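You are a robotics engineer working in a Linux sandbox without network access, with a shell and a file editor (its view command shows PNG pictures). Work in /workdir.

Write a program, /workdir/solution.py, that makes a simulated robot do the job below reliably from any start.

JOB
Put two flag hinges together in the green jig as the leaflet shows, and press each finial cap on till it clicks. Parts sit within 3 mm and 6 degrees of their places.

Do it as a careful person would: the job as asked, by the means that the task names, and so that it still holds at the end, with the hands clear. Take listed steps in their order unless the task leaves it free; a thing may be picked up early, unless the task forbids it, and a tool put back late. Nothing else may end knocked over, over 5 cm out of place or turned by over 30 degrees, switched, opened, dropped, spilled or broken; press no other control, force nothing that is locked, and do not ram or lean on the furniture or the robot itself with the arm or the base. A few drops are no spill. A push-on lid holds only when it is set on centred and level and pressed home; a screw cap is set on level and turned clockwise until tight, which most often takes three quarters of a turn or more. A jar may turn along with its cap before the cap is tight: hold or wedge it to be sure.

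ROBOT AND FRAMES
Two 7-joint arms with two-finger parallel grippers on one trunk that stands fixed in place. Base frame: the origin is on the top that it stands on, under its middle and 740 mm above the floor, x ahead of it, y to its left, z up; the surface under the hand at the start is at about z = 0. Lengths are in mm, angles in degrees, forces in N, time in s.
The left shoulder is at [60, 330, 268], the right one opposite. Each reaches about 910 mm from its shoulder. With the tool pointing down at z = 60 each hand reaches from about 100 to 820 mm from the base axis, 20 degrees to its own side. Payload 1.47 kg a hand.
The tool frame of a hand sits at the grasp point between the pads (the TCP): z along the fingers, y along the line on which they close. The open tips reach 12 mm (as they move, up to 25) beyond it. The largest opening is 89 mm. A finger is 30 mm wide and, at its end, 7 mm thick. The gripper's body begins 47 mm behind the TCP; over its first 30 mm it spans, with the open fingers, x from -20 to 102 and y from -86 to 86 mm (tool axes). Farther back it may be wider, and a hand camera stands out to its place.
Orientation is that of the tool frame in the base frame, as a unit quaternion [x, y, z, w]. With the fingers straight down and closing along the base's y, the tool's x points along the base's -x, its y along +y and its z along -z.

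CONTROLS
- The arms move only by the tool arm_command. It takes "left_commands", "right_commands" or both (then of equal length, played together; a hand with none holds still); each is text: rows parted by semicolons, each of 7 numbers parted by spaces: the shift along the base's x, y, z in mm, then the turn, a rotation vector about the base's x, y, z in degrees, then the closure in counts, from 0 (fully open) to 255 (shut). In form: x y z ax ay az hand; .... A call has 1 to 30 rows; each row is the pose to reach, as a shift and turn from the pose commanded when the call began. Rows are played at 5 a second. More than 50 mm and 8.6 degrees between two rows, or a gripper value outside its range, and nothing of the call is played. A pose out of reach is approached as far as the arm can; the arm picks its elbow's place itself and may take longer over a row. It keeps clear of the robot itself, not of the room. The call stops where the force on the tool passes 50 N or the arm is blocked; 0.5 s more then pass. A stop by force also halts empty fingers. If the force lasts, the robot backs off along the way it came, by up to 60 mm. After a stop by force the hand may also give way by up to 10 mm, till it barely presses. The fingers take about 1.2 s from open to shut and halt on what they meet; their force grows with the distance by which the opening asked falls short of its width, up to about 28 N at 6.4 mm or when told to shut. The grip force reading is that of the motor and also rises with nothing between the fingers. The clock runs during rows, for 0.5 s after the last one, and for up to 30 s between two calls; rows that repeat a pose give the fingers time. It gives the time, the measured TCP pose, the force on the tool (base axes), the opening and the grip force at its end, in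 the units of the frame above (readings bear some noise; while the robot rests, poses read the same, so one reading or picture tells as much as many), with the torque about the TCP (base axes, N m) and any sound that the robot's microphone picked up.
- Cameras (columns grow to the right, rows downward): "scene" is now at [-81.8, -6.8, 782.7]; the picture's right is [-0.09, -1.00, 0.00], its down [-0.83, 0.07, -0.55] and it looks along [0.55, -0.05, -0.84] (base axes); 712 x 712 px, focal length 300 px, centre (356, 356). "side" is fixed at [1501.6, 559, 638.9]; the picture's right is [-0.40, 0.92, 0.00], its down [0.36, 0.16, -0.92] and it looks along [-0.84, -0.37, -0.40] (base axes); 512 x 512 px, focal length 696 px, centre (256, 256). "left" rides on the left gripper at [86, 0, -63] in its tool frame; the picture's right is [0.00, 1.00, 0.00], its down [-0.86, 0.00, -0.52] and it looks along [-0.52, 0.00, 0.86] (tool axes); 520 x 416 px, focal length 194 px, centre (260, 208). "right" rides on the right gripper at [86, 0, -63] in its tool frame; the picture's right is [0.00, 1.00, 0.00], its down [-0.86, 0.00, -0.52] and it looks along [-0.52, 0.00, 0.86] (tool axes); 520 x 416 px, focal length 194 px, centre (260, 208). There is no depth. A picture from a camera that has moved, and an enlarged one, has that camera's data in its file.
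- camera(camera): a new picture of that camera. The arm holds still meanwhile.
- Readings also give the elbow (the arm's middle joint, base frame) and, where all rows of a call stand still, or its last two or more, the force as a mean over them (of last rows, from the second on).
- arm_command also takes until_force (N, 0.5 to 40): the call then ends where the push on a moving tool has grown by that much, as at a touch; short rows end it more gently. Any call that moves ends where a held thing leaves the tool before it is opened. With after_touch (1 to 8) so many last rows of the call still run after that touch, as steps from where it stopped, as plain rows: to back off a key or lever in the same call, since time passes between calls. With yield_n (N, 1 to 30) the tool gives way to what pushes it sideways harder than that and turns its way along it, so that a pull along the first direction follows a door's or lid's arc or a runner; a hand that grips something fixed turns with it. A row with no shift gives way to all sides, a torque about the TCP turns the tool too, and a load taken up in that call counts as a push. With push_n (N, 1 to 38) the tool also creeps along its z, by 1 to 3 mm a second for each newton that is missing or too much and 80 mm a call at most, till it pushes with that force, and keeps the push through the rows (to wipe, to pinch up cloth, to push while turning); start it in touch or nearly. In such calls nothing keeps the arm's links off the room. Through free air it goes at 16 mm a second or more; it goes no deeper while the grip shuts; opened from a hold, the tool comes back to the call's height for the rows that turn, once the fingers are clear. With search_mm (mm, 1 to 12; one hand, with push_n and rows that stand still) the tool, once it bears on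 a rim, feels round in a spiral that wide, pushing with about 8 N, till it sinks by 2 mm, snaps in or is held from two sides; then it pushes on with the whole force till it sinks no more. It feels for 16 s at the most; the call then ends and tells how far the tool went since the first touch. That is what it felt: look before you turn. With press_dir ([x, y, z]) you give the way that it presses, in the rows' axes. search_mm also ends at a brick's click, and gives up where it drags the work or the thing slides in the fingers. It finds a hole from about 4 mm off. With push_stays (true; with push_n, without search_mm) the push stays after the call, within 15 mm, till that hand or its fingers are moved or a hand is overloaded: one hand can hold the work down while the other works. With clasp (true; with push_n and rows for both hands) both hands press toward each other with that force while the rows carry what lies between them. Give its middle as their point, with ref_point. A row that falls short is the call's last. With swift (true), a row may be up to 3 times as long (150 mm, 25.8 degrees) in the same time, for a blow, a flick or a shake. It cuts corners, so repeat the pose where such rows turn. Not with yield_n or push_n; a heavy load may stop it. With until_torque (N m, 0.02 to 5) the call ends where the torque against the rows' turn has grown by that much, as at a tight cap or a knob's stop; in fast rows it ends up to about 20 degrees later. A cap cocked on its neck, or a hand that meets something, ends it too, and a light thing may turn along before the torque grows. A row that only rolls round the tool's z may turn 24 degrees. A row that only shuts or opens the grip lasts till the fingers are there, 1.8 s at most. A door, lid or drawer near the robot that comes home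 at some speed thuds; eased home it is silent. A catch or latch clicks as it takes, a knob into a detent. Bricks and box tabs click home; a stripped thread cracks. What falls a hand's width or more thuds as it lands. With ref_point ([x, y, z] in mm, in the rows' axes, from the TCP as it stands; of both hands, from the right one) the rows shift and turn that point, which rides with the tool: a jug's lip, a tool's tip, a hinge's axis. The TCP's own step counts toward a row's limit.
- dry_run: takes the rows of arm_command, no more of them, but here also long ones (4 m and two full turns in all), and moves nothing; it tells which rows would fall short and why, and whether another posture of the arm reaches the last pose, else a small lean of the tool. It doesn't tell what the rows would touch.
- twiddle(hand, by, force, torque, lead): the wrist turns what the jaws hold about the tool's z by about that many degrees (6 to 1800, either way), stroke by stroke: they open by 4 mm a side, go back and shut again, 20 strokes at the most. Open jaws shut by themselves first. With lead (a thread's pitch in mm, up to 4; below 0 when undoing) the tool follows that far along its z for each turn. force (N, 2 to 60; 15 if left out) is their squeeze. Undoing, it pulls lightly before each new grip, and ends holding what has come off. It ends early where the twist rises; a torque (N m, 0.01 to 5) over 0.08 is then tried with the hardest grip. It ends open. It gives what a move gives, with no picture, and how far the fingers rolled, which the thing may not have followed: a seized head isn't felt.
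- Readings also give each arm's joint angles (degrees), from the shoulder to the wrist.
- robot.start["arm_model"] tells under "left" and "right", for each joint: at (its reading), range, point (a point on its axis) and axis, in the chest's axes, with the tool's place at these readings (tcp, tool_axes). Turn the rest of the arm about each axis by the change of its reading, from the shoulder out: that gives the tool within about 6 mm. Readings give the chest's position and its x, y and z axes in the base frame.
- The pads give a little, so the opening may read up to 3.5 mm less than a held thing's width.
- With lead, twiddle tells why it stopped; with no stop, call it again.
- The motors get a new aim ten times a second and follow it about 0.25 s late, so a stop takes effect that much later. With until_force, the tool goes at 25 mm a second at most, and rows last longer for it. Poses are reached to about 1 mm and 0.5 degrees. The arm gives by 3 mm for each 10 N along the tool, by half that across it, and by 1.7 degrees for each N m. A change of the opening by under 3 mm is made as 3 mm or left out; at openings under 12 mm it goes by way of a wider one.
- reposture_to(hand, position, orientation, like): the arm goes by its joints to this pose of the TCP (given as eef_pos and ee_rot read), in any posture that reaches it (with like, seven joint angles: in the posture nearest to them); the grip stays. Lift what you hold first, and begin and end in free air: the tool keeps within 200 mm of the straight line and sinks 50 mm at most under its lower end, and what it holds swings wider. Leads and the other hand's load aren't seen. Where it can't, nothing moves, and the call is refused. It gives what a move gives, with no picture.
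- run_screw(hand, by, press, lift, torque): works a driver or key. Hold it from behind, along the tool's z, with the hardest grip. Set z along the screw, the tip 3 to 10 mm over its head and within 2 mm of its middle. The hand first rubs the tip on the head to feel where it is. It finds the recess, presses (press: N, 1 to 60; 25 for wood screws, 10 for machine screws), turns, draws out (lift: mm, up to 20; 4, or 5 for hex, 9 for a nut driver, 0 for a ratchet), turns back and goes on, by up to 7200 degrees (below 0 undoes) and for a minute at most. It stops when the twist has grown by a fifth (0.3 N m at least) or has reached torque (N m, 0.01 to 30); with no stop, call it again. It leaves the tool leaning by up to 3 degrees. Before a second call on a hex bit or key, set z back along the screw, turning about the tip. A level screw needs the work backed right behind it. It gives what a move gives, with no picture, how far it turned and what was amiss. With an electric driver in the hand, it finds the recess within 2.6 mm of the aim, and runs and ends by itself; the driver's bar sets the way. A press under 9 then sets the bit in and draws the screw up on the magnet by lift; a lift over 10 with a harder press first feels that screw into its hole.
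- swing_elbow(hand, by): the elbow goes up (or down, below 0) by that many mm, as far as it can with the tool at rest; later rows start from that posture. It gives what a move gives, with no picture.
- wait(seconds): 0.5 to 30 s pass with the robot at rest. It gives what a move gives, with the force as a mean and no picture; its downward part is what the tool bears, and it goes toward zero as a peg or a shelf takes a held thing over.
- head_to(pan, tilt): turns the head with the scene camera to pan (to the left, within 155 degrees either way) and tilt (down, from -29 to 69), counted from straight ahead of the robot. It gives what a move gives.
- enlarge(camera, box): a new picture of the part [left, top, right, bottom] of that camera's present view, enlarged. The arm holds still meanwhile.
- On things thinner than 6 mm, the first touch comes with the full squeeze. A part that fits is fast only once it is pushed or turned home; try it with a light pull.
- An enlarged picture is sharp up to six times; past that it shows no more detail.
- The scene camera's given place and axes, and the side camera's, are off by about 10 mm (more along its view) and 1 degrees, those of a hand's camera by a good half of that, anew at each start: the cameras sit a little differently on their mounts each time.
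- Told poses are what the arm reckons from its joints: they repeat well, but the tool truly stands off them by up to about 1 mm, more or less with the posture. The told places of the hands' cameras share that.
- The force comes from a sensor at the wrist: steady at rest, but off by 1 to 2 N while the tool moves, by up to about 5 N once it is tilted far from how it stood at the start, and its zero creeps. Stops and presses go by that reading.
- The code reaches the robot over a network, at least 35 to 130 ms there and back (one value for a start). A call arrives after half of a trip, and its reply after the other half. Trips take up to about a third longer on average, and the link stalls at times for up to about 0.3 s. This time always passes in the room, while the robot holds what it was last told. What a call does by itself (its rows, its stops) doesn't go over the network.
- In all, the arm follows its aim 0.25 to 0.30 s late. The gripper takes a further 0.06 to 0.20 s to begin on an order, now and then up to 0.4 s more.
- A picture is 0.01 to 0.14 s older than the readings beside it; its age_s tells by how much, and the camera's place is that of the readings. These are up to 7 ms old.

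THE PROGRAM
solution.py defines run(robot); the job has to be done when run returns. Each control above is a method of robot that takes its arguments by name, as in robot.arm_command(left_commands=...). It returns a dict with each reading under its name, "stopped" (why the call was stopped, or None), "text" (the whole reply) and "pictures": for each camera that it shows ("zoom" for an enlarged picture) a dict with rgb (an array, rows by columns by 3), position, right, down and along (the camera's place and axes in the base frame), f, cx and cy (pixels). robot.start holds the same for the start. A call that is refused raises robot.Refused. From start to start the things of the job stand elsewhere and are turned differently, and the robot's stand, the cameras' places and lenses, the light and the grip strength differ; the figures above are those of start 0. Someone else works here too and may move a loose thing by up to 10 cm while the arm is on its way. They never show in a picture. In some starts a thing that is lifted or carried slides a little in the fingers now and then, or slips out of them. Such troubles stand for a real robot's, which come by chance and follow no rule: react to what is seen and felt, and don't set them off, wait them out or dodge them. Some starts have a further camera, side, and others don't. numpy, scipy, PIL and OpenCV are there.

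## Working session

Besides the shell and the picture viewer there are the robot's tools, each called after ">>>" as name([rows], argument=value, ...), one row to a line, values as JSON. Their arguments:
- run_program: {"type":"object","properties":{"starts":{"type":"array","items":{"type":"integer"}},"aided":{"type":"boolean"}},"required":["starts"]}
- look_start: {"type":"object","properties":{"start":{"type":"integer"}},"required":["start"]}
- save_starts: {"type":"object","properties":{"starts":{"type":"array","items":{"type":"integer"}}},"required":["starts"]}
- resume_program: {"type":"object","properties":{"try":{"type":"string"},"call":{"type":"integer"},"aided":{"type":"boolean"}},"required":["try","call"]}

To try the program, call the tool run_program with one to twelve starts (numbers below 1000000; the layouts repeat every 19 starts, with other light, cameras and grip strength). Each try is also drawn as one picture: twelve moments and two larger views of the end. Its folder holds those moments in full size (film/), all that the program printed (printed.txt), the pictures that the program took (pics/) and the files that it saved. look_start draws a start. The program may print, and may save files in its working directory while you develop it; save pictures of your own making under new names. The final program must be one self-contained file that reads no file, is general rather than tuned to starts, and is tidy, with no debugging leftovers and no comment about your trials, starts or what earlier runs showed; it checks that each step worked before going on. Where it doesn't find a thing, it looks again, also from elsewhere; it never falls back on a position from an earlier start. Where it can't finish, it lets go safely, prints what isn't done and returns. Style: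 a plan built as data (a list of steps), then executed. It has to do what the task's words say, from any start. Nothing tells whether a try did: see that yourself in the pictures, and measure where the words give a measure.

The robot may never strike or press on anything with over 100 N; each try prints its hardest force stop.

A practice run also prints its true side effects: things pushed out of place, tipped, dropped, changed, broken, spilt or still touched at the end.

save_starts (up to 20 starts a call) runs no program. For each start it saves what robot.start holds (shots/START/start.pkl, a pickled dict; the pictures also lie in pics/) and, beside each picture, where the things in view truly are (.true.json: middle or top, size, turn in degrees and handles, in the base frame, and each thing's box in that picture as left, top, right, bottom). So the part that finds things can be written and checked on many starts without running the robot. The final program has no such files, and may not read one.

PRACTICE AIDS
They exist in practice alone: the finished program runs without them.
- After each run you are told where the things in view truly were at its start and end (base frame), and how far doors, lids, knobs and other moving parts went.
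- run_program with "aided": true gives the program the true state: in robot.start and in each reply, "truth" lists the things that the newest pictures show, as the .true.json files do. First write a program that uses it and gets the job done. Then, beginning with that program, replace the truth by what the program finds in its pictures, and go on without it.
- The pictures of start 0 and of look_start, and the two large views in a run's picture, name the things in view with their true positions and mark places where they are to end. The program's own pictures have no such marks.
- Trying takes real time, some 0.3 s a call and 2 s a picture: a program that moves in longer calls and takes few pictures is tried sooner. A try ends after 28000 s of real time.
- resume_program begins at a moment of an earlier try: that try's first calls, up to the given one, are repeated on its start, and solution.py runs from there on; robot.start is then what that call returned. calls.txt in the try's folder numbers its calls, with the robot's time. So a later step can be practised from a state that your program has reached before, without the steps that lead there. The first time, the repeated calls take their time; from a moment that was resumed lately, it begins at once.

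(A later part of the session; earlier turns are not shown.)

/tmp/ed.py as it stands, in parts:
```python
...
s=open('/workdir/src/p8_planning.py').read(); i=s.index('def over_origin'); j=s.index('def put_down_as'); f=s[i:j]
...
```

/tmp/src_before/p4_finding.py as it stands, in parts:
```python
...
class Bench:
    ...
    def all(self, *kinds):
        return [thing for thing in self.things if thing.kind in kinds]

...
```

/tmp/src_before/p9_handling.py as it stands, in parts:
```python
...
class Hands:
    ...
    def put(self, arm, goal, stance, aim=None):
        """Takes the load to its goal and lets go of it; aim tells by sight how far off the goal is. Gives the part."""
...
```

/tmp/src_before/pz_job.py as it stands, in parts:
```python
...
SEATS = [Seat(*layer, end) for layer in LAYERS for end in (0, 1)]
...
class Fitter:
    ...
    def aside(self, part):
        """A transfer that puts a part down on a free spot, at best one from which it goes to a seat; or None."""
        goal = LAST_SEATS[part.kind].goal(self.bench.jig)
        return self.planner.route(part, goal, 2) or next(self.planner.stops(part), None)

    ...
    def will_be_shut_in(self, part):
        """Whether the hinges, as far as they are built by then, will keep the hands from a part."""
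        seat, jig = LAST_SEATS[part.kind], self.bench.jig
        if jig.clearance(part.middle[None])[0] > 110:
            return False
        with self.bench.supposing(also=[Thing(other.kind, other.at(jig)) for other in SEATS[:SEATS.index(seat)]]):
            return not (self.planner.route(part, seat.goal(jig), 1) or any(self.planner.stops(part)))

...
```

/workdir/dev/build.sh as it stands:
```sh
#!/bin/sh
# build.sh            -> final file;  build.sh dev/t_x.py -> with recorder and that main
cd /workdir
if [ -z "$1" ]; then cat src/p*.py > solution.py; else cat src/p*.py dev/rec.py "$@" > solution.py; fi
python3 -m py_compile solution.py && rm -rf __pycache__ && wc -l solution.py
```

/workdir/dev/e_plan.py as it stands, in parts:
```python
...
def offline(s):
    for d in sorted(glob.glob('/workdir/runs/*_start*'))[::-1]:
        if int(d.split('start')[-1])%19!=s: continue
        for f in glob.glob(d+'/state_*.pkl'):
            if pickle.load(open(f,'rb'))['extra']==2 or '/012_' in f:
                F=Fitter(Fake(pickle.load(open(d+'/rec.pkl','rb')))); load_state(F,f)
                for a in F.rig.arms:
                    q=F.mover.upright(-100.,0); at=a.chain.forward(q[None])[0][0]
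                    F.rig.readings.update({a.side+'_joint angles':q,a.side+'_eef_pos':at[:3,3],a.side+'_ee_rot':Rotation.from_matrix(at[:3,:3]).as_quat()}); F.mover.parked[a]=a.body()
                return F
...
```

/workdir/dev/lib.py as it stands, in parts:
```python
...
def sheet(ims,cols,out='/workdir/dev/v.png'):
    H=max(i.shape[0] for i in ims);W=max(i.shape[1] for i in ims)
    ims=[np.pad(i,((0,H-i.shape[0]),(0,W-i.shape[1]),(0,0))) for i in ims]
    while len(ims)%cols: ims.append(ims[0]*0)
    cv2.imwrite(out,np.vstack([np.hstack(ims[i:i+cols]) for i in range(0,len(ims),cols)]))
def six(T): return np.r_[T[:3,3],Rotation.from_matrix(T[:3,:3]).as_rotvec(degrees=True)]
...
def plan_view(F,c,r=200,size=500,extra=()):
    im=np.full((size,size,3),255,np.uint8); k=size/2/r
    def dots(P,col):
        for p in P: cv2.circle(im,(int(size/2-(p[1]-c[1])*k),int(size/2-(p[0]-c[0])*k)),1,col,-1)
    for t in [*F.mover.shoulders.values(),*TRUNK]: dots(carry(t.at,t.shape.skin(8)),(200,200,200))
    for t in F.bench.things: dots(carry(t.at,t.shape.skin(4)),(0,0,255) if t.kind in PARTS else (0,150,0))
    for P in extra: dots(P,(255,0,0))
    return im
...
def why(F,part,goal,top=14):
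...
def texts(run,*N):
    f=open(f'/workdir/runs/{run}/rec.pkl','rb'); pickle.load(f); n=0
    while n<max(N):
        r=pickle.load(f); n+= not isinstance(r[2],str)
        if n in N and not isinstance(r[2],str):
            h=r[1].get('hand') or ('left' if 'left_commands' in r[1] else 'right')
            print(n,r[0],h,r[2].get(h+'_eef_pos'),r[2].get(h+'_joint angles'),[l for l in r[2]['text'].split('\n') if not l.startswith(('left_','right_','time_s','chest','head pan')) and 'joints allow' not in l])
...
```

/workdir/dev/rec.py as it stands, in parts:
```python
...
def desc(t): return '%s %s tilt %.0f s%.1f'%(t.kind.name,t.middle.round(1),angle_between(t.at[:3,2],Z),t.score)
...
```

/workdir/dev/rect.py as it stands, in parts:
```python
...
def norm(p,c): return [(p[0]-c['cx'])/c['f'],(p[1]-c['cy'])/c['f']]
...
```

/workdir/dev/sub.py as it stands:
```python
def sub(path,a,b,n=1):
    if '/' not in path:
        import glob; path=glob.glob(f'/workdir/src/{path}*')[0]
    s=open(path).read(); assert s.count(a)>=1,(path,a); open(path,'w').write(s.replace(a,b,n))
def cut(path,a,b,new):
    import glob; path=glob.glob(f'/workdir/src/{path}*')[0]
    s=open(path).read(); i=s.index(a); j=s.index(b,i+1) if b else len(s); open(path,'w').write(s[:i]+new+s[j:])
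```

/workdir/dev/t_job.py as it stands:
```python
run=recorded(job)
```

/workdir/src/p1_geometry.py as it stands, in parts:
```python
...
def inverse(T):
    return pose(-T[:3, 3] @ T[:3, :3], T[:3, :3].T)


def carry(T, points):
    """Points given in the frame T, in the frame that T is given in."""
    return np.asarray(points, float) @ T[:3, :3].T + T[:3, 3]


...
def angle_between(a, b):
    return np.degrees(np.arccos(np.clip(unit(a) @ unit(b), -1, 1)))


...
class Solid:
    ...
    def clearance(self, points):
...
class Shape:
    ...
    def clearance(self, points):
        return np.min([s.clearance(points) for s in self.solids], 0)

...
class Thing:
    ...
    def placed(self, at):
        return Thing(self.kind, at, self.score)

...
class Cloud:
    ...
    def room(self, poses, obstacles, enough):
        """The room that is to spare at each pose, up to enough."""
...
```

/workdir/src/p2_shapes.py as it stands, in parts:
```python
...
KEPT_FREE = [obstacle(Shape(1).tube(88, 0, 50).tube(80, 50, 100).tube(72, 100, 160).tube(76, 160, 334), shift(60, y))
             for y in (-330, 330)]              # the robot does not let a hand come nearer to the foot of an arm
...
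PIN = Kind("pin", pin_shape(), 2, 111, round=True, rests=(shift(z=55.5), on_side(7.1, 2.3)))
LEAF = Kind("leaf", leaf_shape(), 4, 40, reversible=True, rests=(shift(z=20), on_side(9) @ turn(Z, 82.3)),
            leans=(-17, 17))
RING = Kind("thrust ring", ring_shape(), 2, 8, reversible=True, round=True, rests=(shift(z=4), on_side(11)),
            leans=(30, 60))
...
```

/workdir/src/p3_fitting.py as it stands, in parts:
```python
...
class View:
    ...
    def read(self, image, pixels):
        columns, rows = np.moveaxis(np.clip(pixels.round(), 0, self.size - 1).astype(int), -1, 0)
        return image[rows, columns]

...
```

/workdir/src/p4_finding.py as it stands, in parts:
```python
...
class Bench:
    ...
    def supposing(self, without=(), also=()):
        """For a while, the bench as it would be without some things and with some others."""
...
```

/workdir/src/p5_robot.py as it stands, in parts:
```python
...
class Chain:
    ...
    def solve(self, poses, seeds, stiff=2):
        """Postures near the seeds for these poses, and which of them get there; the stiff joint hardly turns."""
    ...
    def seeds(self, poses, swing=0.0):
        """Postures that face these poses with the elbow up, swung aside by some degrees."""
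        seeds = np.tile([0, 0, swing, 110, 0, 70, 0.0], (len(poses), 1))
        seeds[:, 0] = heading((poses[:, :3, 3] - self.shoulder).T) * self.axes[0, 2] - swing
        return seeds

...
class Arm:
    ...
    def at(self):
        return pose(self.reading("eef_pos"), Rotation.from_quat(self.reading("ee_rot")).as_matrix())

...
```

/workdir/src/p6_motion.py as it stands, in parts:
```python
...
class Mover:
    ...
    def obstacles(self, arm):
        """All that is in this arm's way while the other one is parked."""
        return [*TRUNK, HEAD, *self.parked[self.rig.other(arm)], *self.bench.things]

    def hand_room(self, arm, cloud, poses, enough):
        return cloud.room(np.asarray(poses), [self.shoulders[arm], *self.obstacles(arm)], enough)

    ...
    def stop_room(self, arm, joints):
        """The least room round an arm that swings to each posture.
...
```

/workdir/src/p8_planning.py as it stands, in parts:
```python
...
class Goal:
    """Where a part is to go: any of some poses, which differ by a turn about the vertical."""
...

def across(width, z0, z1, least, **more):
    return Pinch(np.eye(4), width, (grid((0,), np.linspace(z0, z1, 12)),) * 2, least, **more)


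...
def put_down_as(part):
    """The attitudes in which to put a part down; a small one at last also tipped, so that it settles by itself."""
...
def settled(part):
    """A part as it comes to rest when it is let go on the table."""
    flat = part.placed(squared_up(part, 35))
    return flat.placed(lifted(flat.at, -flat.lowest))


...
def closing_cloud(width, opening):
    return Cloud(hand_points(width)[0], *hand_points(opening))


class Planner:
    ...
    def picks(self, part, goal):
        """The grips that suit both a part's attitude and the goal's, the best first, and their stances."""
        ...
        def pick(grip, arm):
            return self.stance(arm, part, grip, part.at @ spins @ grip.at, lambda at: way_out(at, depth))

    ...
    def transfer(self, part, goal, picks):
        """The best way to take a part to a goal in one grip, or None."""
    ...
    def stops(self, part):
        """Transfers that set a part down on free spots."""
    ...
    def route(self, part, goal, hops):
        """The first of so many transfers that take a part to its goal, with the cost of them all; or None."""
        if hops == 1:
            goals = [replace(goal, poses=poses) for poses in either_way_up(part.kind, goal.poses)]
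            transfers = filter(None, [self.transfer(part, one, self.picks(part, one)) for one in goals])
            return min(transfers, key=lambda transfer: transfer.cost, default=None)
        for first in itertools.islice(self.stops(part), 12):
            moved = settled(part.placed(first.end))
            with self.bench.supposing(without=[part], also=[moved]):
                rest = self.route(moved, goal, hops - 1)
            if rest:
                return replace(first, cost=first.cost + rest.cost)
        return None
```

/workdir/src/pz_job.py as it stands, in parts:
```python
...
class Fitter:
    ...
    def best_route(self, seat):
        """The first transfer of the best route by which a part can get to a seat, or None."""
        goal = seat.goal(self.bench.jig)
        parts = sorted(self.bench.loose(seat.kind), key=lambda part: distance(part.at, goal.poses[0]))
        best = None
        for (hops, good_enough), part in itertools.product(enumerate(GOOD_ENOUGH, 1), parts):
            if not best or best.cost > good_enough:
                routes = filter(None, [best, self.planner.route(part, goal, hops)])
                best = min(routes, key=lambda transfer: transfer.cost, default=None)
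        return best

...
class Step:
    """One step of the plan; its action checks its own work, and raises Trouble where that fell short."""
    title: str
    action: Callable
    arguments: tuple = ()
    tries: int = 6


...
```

```bash
cd /workdir; python3 - <<'E'
exec(open('dev/sub.py').read())
sub('dev/e_plan.py',"glob.glob(d+'/state_*.pkl'):","sorted(glob.glob(d+'/state_*.pkl'),key=lambda x:int(x.split('_')[-1][:-4])):")
sub('dev/e_plan.py',"['extra']==2","['extra'] in(2,3)")
E
export OMP_NUM_THREADS=1 OPENBLAS_NUM_THREADS=1; (python3 dev/e_plan.py 17 6 15 13 12 0 1 2 3 4 5 7 9 8 10 11 14 16 > /tmp/o1 2>&1 &) ; cat > /tmp/a.py <<'E'
import sys; sys.path.insert(0,'/workdir/dev')
from e_plan import *
F=offline(18); p=min(F.bench.all(LEAF),key=lambda t:np.linalg.norm(t.middle-[181,323,20])); print(six(p.at),F.will_be_shut_in(p))
t=F.aside(p); print(t.cost,t.grip.cost,t.pick.cost,t.put.cost,t.pick.at[:3,2],inverse(t.grip.at)[:3,3]); cl=closing_cloud(t.grip.pinch.width,t.grip.opening)
print(cl.room(t.pick.at[None],KEPT_FREE,0)); P=carry(t.pick.at,cl.points); c=KEPT_FREE[1].clearance(P)-cl.needs; print(P[np.argmin(c)],cl.points[np.argmin(c)])
sheet([plan_view(F,p.middle,220,600,[P])],1)
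E
python3 /tmp/a.py; python3 - <<'E'
import sys; sys.path.insert(0,'/workdir/dev')
from lib import *
texts('028_start18',90,91,92,93)
E
```

```text
[180.54 299.2   20.     0.     0.    86.71] True
89.85270666019343 10.38902213985443 47.46202307766412 13.526874236381413 [ 0.03  0.61 -0.79] [44.08  0.    0.08]
[-20.22]
[123.07 320.5   82.97] [ -8.5   58.6  -38.94]
90 arm_command right [181.8, 311.0, 80.3] [79.7, 33.3, 5.7, 109.9, 61.8, -0.7, 114.2] []
91 enlarge right None None ['2.65 times; it has an f, cx and cy of its own']
92 arm_command right [182.1, 316.5, 73.4] [79.4, 35.0, 6.1, 108.3, 61.9, -1.1, 113.9] ["right hand out of reach, approached as far as the arm can: row 3 (row 3: the arm would meet the robot's body; short by 6.0 mm and 0.0 degrees)"]
93 arm_command right [182.1, 316.4, 73.3] [79.4, 35.0, 6.1, 108.4, 61.9, -1.1, 113.9] ["right hand out of reach, approached as far as the arm can: row 2 (row 2: the arm would meet the robot's body; short by 3.0 mm and 0.0 degrees)"]
```

View /workdir/dev/v.png

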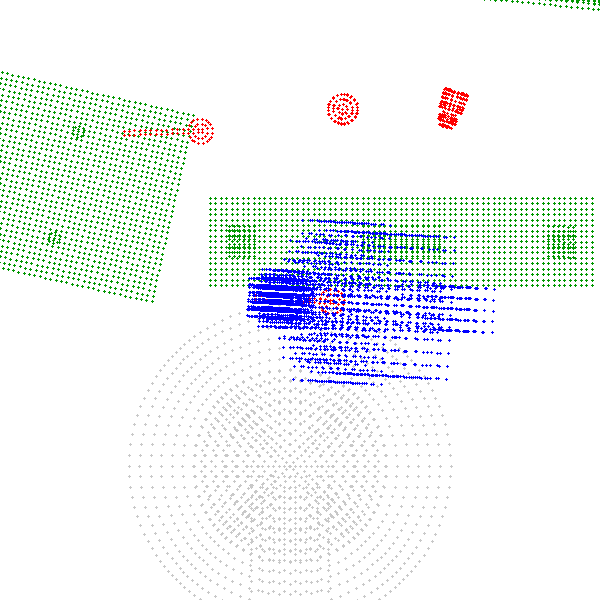

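```bash
cd /workdir; cat > /tmp/a.py <<'E'
import sys; sys.path.insert(0,'/workdir/dev')
from e_plan import *
F=offline(18); p=min(F.bench.all(LEAF),key=lambda t:np.linalg.norm(t.middle-[181,323,20])); M=F.mover
G=Goal(put_down_as(p)[0][None],.2); grips,pick=F.planner.picks(p,G); L,R=F.rig.arms
seen={}
for g in grips:
    at=p.at@g.at; cl=closing_cloud(g.pinch.width,g.opening)
    if g.pinch.width>60 and at[0,2]<-.1 and at[0,0]>0:
        with F.bench.supposing(without=[p]):
            obs=M.obstacles(R); r=[cl.room(at[None],[o],5)[0] for o in obs]; i=np.argmin(r)
            q,ok=R.chain.solve(np.array([at]*5),np.concatenate([R.chain.seeds(at[None],s) for s in(0,-45,45,-85,85)]))
            k=round(angle_between(at[:3,2],-Z)); row=(round(r[i],1),obs[i].kind.name,cl.room(at[None],KEPT_FREE,0).round(),ok*1,M.stop_room(R,q).round(),bool(pick(g,R)),bool(pick(g,L)),round(M.hand_room(L,cl,at[None],5)[0]))
            if k not in seen or row[0]>seen[k][0]: seen[k]=row
for k in sorted(seen): print(k,seen[k])
E
python3 /tmp/a.py; cat /tmp/o1
```

```text
8 (np.float64(4.6), 'jig', array([-8.]), array([1, 1, 1, 1, 1]), array([-38., -58., -21., -65., -21.]), False, False, -1)
15 (np.float64(5.0), 'jig', array([0.]), array([1, 1, 1, 1, 1]), array([-30., -51.,  -1., -57.,  10.]), False, False, 5)
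23 (np.float64(2.5), 'jig', array([0.]), array([1, 1, 1, 1, 1]), array([-14., -34.,  21., -34.,  33.]), True, False, 2)
30 (np.float64(-5.5), 'jig', array([0.]), array([1, 1, 1, 1, 1]), array([  6., -18.,  33., -12.,  33.]), False, False, -5)
38 (np.float64(-7.9), 'jig', array([0.]), array([1, 1, 1, 1, 1]), array([33., 16., 33., 19., 33.]), False, False, -8)
45 (np.float64(-8.7), 'jig', array([-1.]), array([1, 1, 1, 1, 1]), array([33., 33., 33., 33., 33.]), False, False, -9)
53 (np.float64(-14.9), 'robot', array([-15.]), array([0, 0, 0, 0, 0]), array([28., 13., 12., 18., 24.]), False, False, -15)
60 (np.float64(-28.4), 'robot', array([-28.]), array([0, 0, 0, 0, 0]), array([-23., -44., -35., -48.,   5.]), False, False, -28)
17: l:pin/3 l:pin/3 l:leaf/7 l:leaf/14 l:ring/5 l:ring/7 l:leaf/12 r:leaf*64.8/37 l:leaf/12 l:sher/5 l:sher/5 l:cap*18/22 l:cap/18 l:cap*28/35 r:cap/17 47s
6: r:ring*22/12 r:pin/6 r:pin/4 l:leaf/8 r:leaf/9 r:ring/9 l:ring/6 
```

```bash
cd /workdir; python3 - <<'E'
exec(open('dev/sub.py').read())
cut('p8','''        for first in itertools.islice(self.stops(part), 12):''','','''        best, to_beat = None, np.inf
        for first in itertools.islice(self.stops(part), 12):
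            moved = settled(part.placed(first.end))
            with self.bench.supposing(without=[part], also=[moved]):
                rest = first.cost < to_beat and self.route(moved, goal, hops - 1)
            if rest:
                best, to_beat = cheapest([best, replace(first, cost=first.cost + rest.cost)]), first.cost - 4
                if max(first.pick.cost, first.put.cost) < AWKWARD:
                    break
        return best
''')
sub('p8','''            transfers = filter(None, [self.transfer(part, one, self.picks(part, one)) for one in goals])
            return min(transfers, key=lambda transfer: transfer.cost, default=None)
''','''            return cheapest(self.transfer(part, one, self.picks(part, one)) for one in goals)
''')
sub('p8','''def across(width''','''def cheapest(transfers):
    return min(filter(None, transfers), key=lambda transfer: transfer.cost, default=None)


def across(width''')
sub('p8','SPINS =','''AWKWARD = 10.0          # the cost of a stance from which it is worth looking further
SPINS =''')
sub('pz','''                routes = filter(None, [best, self.planner.route(part, goal, hops)])
                best = min(routes, key=lambda transfer: transfer.cost, default=None)
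''','''                best = cheapest([best, self.planner.route(part, goal, hops)])
''')
sub('pz','tries: int = 6','tries: int = 8')
E
export OMP_NUM_THREADS=1 OPENBLAS_NUM_THREADS=1; python3 dev/e_plan.py 18; cat /tmp/o1
```

```text
18: r:leaf*64.8/26 l:pin/9 r:pin/6 l:leaf/21 l:leaf/10 r:ring/13 r:ring/9 r:leaf/13 l:leaf*3/34 r:leaf/16 l:sher/11 l:sher/8 l:cap/19 r:cap*18/39 r:cap/31 268s
17: l:pin/3 l:pin/3 l:leaf/7 l:leaf/14 l:ring/5 l:ring/7 l:leaf/12 r:leaf*64.8/37 l:leaf/12 l:sher/5 l:sher/5 l:cap*18/22 l:cap/18 l:cap*28/35 r:cap/17 47s
6: r:ring*22/12 r:pin/6 r:pin/4 l:leaf/8 r:leaf/9 r:ring/9 l:ring/6 r:leaf*64.8/17 l:leaf/6 l:leaf*64.8/77 l:leaf*64.8/29 l:leaf/4 r:sher/7 r:sher/6 l:cap/19 r:cap*28/28 r:cap/18 99s
15: l:pin/6 r:pin/5 l:leaf/8 l:leaf/12 l:ring/6 r:ring/7 l:leaf/3 l:leaf*64.8/34 l:leaf/5 l:sher/7 l:sher/7 l:cap/16 r:cap*18/27 r:cap/19 30s
13: r:ring*22/13 l:pin/9 r:pin/6 l:leaf/21 l:leaf/10 r:ring/12 r:ring/8 l:leaf/21 l:leaf/10 l:sher/12 l:sher/8 r:cap/19 r:cap*18/24 l:cap/17 125s
12: r:pin/7 r:pin/7 l:leaf/9 l:leaf/17 l:ring/10 r:ring*22/23 l:ring/9 l:leaf/5 l:leaf/7 r:sher/9 r:sher/10 r:cap*18/21 l:cap/17 l:cap*18/23 
```

```bash
cd /workdir; while pgrep -f e_plan.py >/dev/null; do sleep 5; done; tail -n +5 /tmp/o1; sh dev/build.sh dev/t_job.py
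```

```text
Still running in the background as job /tmp/bash_jobs.1000/c24a3b07ede7 (pid 9399).
```

```bash
cd /workdir; ps -eo pid,etime,args | grep -E "python3 dev" | grep -v grep | cut -c1-120; kill -- -$(cat /tmp/bash_jobs.1000/c24a3b07ede7/pid) 2>/dev/null; tail -n +5 /tmp/o1; sh dev/build.sh dev/t_job.py
```

```text
12: r:pin/7 r:pin/7 l:leaf/9 l:leaf/17 l:ring/10 r:ring*22/23 l:ring/9 l:leaf/5 l:leaf/7 r:sher/9 r:sher/10 r:cap*18/21 l:cap/17 l:cap*18/23 l:cap/18 79s
0: r:pin/5 r:pin/5 l:leaf/7 l:leaf/11 l:ring/5 l:ring/18 r:leaf/5 r:leaf/9 r:sher/7 r:sher/7 l:cap/17 l:cap/18 33s
1: l:pin/3 l:pin/3 l:leaf/10 r:leaf/11 l:ring/5 l:ring/5 l:leaf/4 l:leaf/4 l:sher/5 l:sher/5 l:cap/16 l:cap*18/20 l:cap/16 25s
2: l:pin/7 r:pin/6 l:leaf/13 l:leaf/8 l:ring/9 l:ring/16 l:leaf/22 r:leaf*64.8/22 l:leaf/8 l:sher/9 l:sher/8 r:cap/21 r:cap*28/32 r:cap/20 114s
3: l:cap*18/29 l:pin/8 r:pin/6 l:leaf/11 l:leaf/15 r:ring/13 l:ring/10 l:leaf/5 l:leaf/6 l:sher/9 r:sher/10 r:cap/20 l:cap*28/52 r:cap/20 121s
4: l:cap*18/24 r:pin/6 r:pin/6 l:leaf/9 r:leaf/12 l:ring/7 r:ring/11 r:leaf/8 l:leaf*64.8/33 l:leaf/9 r:sher/7 r:sher/8 r:cap/16 r:cap/17 95s
5: r:pin/6 r:pin/3 l:leaf/9 r:leaf*64.8/21 r:leaf/9 l:ring/10 r:ring/5 l:leaf*3/24 r:leaf/7 r:leaf*40/43 r:leaf*64.8/33 r:leaf/6 r:sher/7 r:sher/5 r:cap*18/22 r:cap/18 r:cap*27.8/31 r:cap/17 146s
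7: r:ring*22/10 r:pin/6 r:pin/3 l:leaf/13 l:leaf/17 l:ring/8 r:ring/5 l:leaf/14 l:leaf/10 r:sher/7 r:sher/5 r:cap/22 r:cap/23 154s
9: r:pin/8 r:pin/6 l:leaf/10 l:leaf/15 l:ring/8 r:ring/9 l:leaf/4 l:leaf/6 l:sher/9 r:sher/11 r:cap/25 r:cap*27.8/37 r:cap/19 99s
8: l:pin/4 l:pin/4 l:leaf/8 l:leaf/11 l:ring/5 r:ring/7 l:leaf/21 l:leaf*64.8/28 r:leaf/5 l:sher/7 r:sher/7 l:cap/18 l:cap*18/21 r:cap/17 30s
10: r:ring*22/18 l:pin/8 r:pin/6 l:leaf/10 r:leaf/9 l:ring/10 r:ring/7 l:leaf/14 l:leaf/8 l:sher/9 l:sher/8 l:cap/17 r:cap*18/30 l:cap/16 85s
11: r:pin/6 r:pin/3 l:leaf/11 r:leaf/8 r:ring/11 r:ring/5 l:leaf/11 Traceback (most recent call last):
  File "/workdir/dev/e_plan.py", line 22, in <module>
    for seat in SEATS: F.mount(seat)
                       ~~~~~~~^^^^^^
  File "/workdir/src/pz_job.py", line 189, in mount
    if seat in self.bench.mounted:
                   ^^^^^^^^^^^^^^^
  File "/workdir/src/pz_job.py", line 92, in next_transfer
    raise Trouble(f"no {seat.kind.name} " + ("can be taken there" if due else "is found"))
        ^^^^^^^^^^^^^^^^^^^^^^^^^^
  File "/workdir/src/p7_looking.py", line 153, in examine
    self.bench.update(self.views_of(part.middle, 290, 125), part)
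                      ~~~~~~~~~~~~~^^^^^^^^^^^^^^^^^^^^^^^
  File "/workdir/src/p7_looking.py", line 64, in views_of
    arms = [self.mover.face(point, away, [view.eye for view in views], arms)]
            ~~~~~~~~~~~~~~~^^^^^^^^^^^^^^^^^^^^^^^^^^^^^^^^^^^^^^^^^^^^^^^^^
  File "/workdir/src/p6_motion.py", line 233, in face
    self.travel(arm, target, joints)
    ~~~~~~~~~~~^^^^^^^^^^^^^^^^^^^^^
  File "/workdir/src/p6_motion.py", line 208, in travel
    self.go(arm, target, joints)
    ~~~~~~~^^^^^^^^^^^^^^^^^^^^^
  File "/workdir/src/p6_motion.py", line 173, in go
    self.hop(arm, joints, target)
    ~~~~~~~~^^^^^^^^^^^^^^^^^^^^^
  File "/workdir/src/p6_motion.py", line 150, in hop
    self.hop(arm, (arm.joints + joints) / 2)
    ~~~~~~~~^^^^^^^^^^^^^^^^^^^^^^^^^^^^^^^^
  File "/workdir/src/p6_motion.py", line 148, in hop
    stopped = REFUSED if size[0] > 80 else arm.swing(joints, target)
                                           ~~~~~~~~~^^^^^^^^^^^^^^^^
  File "/workdir/src/p5_robot.py", line 173, in swing
    stopped = self.rig.call("reposture_to", hand=self.side, position=target[:3, 3].tolist(), like=joints.tolist(),
                            orientation=Rotation.from_matrix(target[:3, :3]).as_quat().tolist())
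  File "/workdir/src/p5_robot.py", line 210, in call
    self.readings.update(getattr(self.robot, control)(**arguments))
                         ~~~~~~~^^^^^^^^^^^^^^^^^^^^^
AttributeError: 'Fake' object has no attribute 'reposture_to'
2726 solution.py
```

```bash
cd /workdir; grep -h "transfer.*64.8" runs/027_start11/out.txt | cut -c1-160; export OMP_NUM_THREADS=1 OPENBLAS_NUM_THREADS=1; (python3 dev/e_plan.py 14 16 > /tmp/o1 2>&1 &); cat > /tmp/a.py <<'E'
import sys; sys.path.insert(0,'/workdir/dev')
from e_plan import *
F=offline(11); p=[t for t in F.bench.all(LEAF) if t.at[2,2]<.5][0]; M=F.mover; print(desc(p))
F.bench.things=[t for t in F.bench.things if t is p or t.kind not in(PIN,LEAF,RING)]+[Thing(s.kind,s.at(F.bench.jig)) for s in SEATS[:7]]
for rest in put_down_as(p): why(F,p,Goal(rest[None],.2))
sheet([plan_view(F,p.middle,220,500)],1)
E
python3 /tmp/a.py
```

```text
   443 transfer right leaf [315.1  60.7   5.9] tilt 90 s0.0 w 64.8 75.8 hold [ -4.5 -23.4  17.7] tilts 52 -38 cost 29.8 to [292.  61.  20.] cpu 490
leaf [ 302.  -165.3    5.8] tilt 90 s12.5
[((64.8, 'jig10'), 12), ((64.8, 'leaf21'), 16), ((64.8, 'leaf25'), 24), ((64.8, 'table'), 236)]
[((64.8, 'jig10'), 52), ((64.8, 'table'), 236)]
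[]
[((40, 'jig10'), 2), ((40, 'leaf board13'), 208), ((40, 'leaf21'), 8), ((40, 'leaf25'), 30), ((40, 'leaflet11'), 54), ((40, 'no posture'), 1), ((40, 'pin19'), 16), ((40, 'sweep'), 1), ((40, 'table'), 24), ((64.8, 'jig10'), 122), ((64.8, 'leaf21'), 14), ((64.8, 'leaf25'), 40), ((64.8, 'table'), 88)]
```

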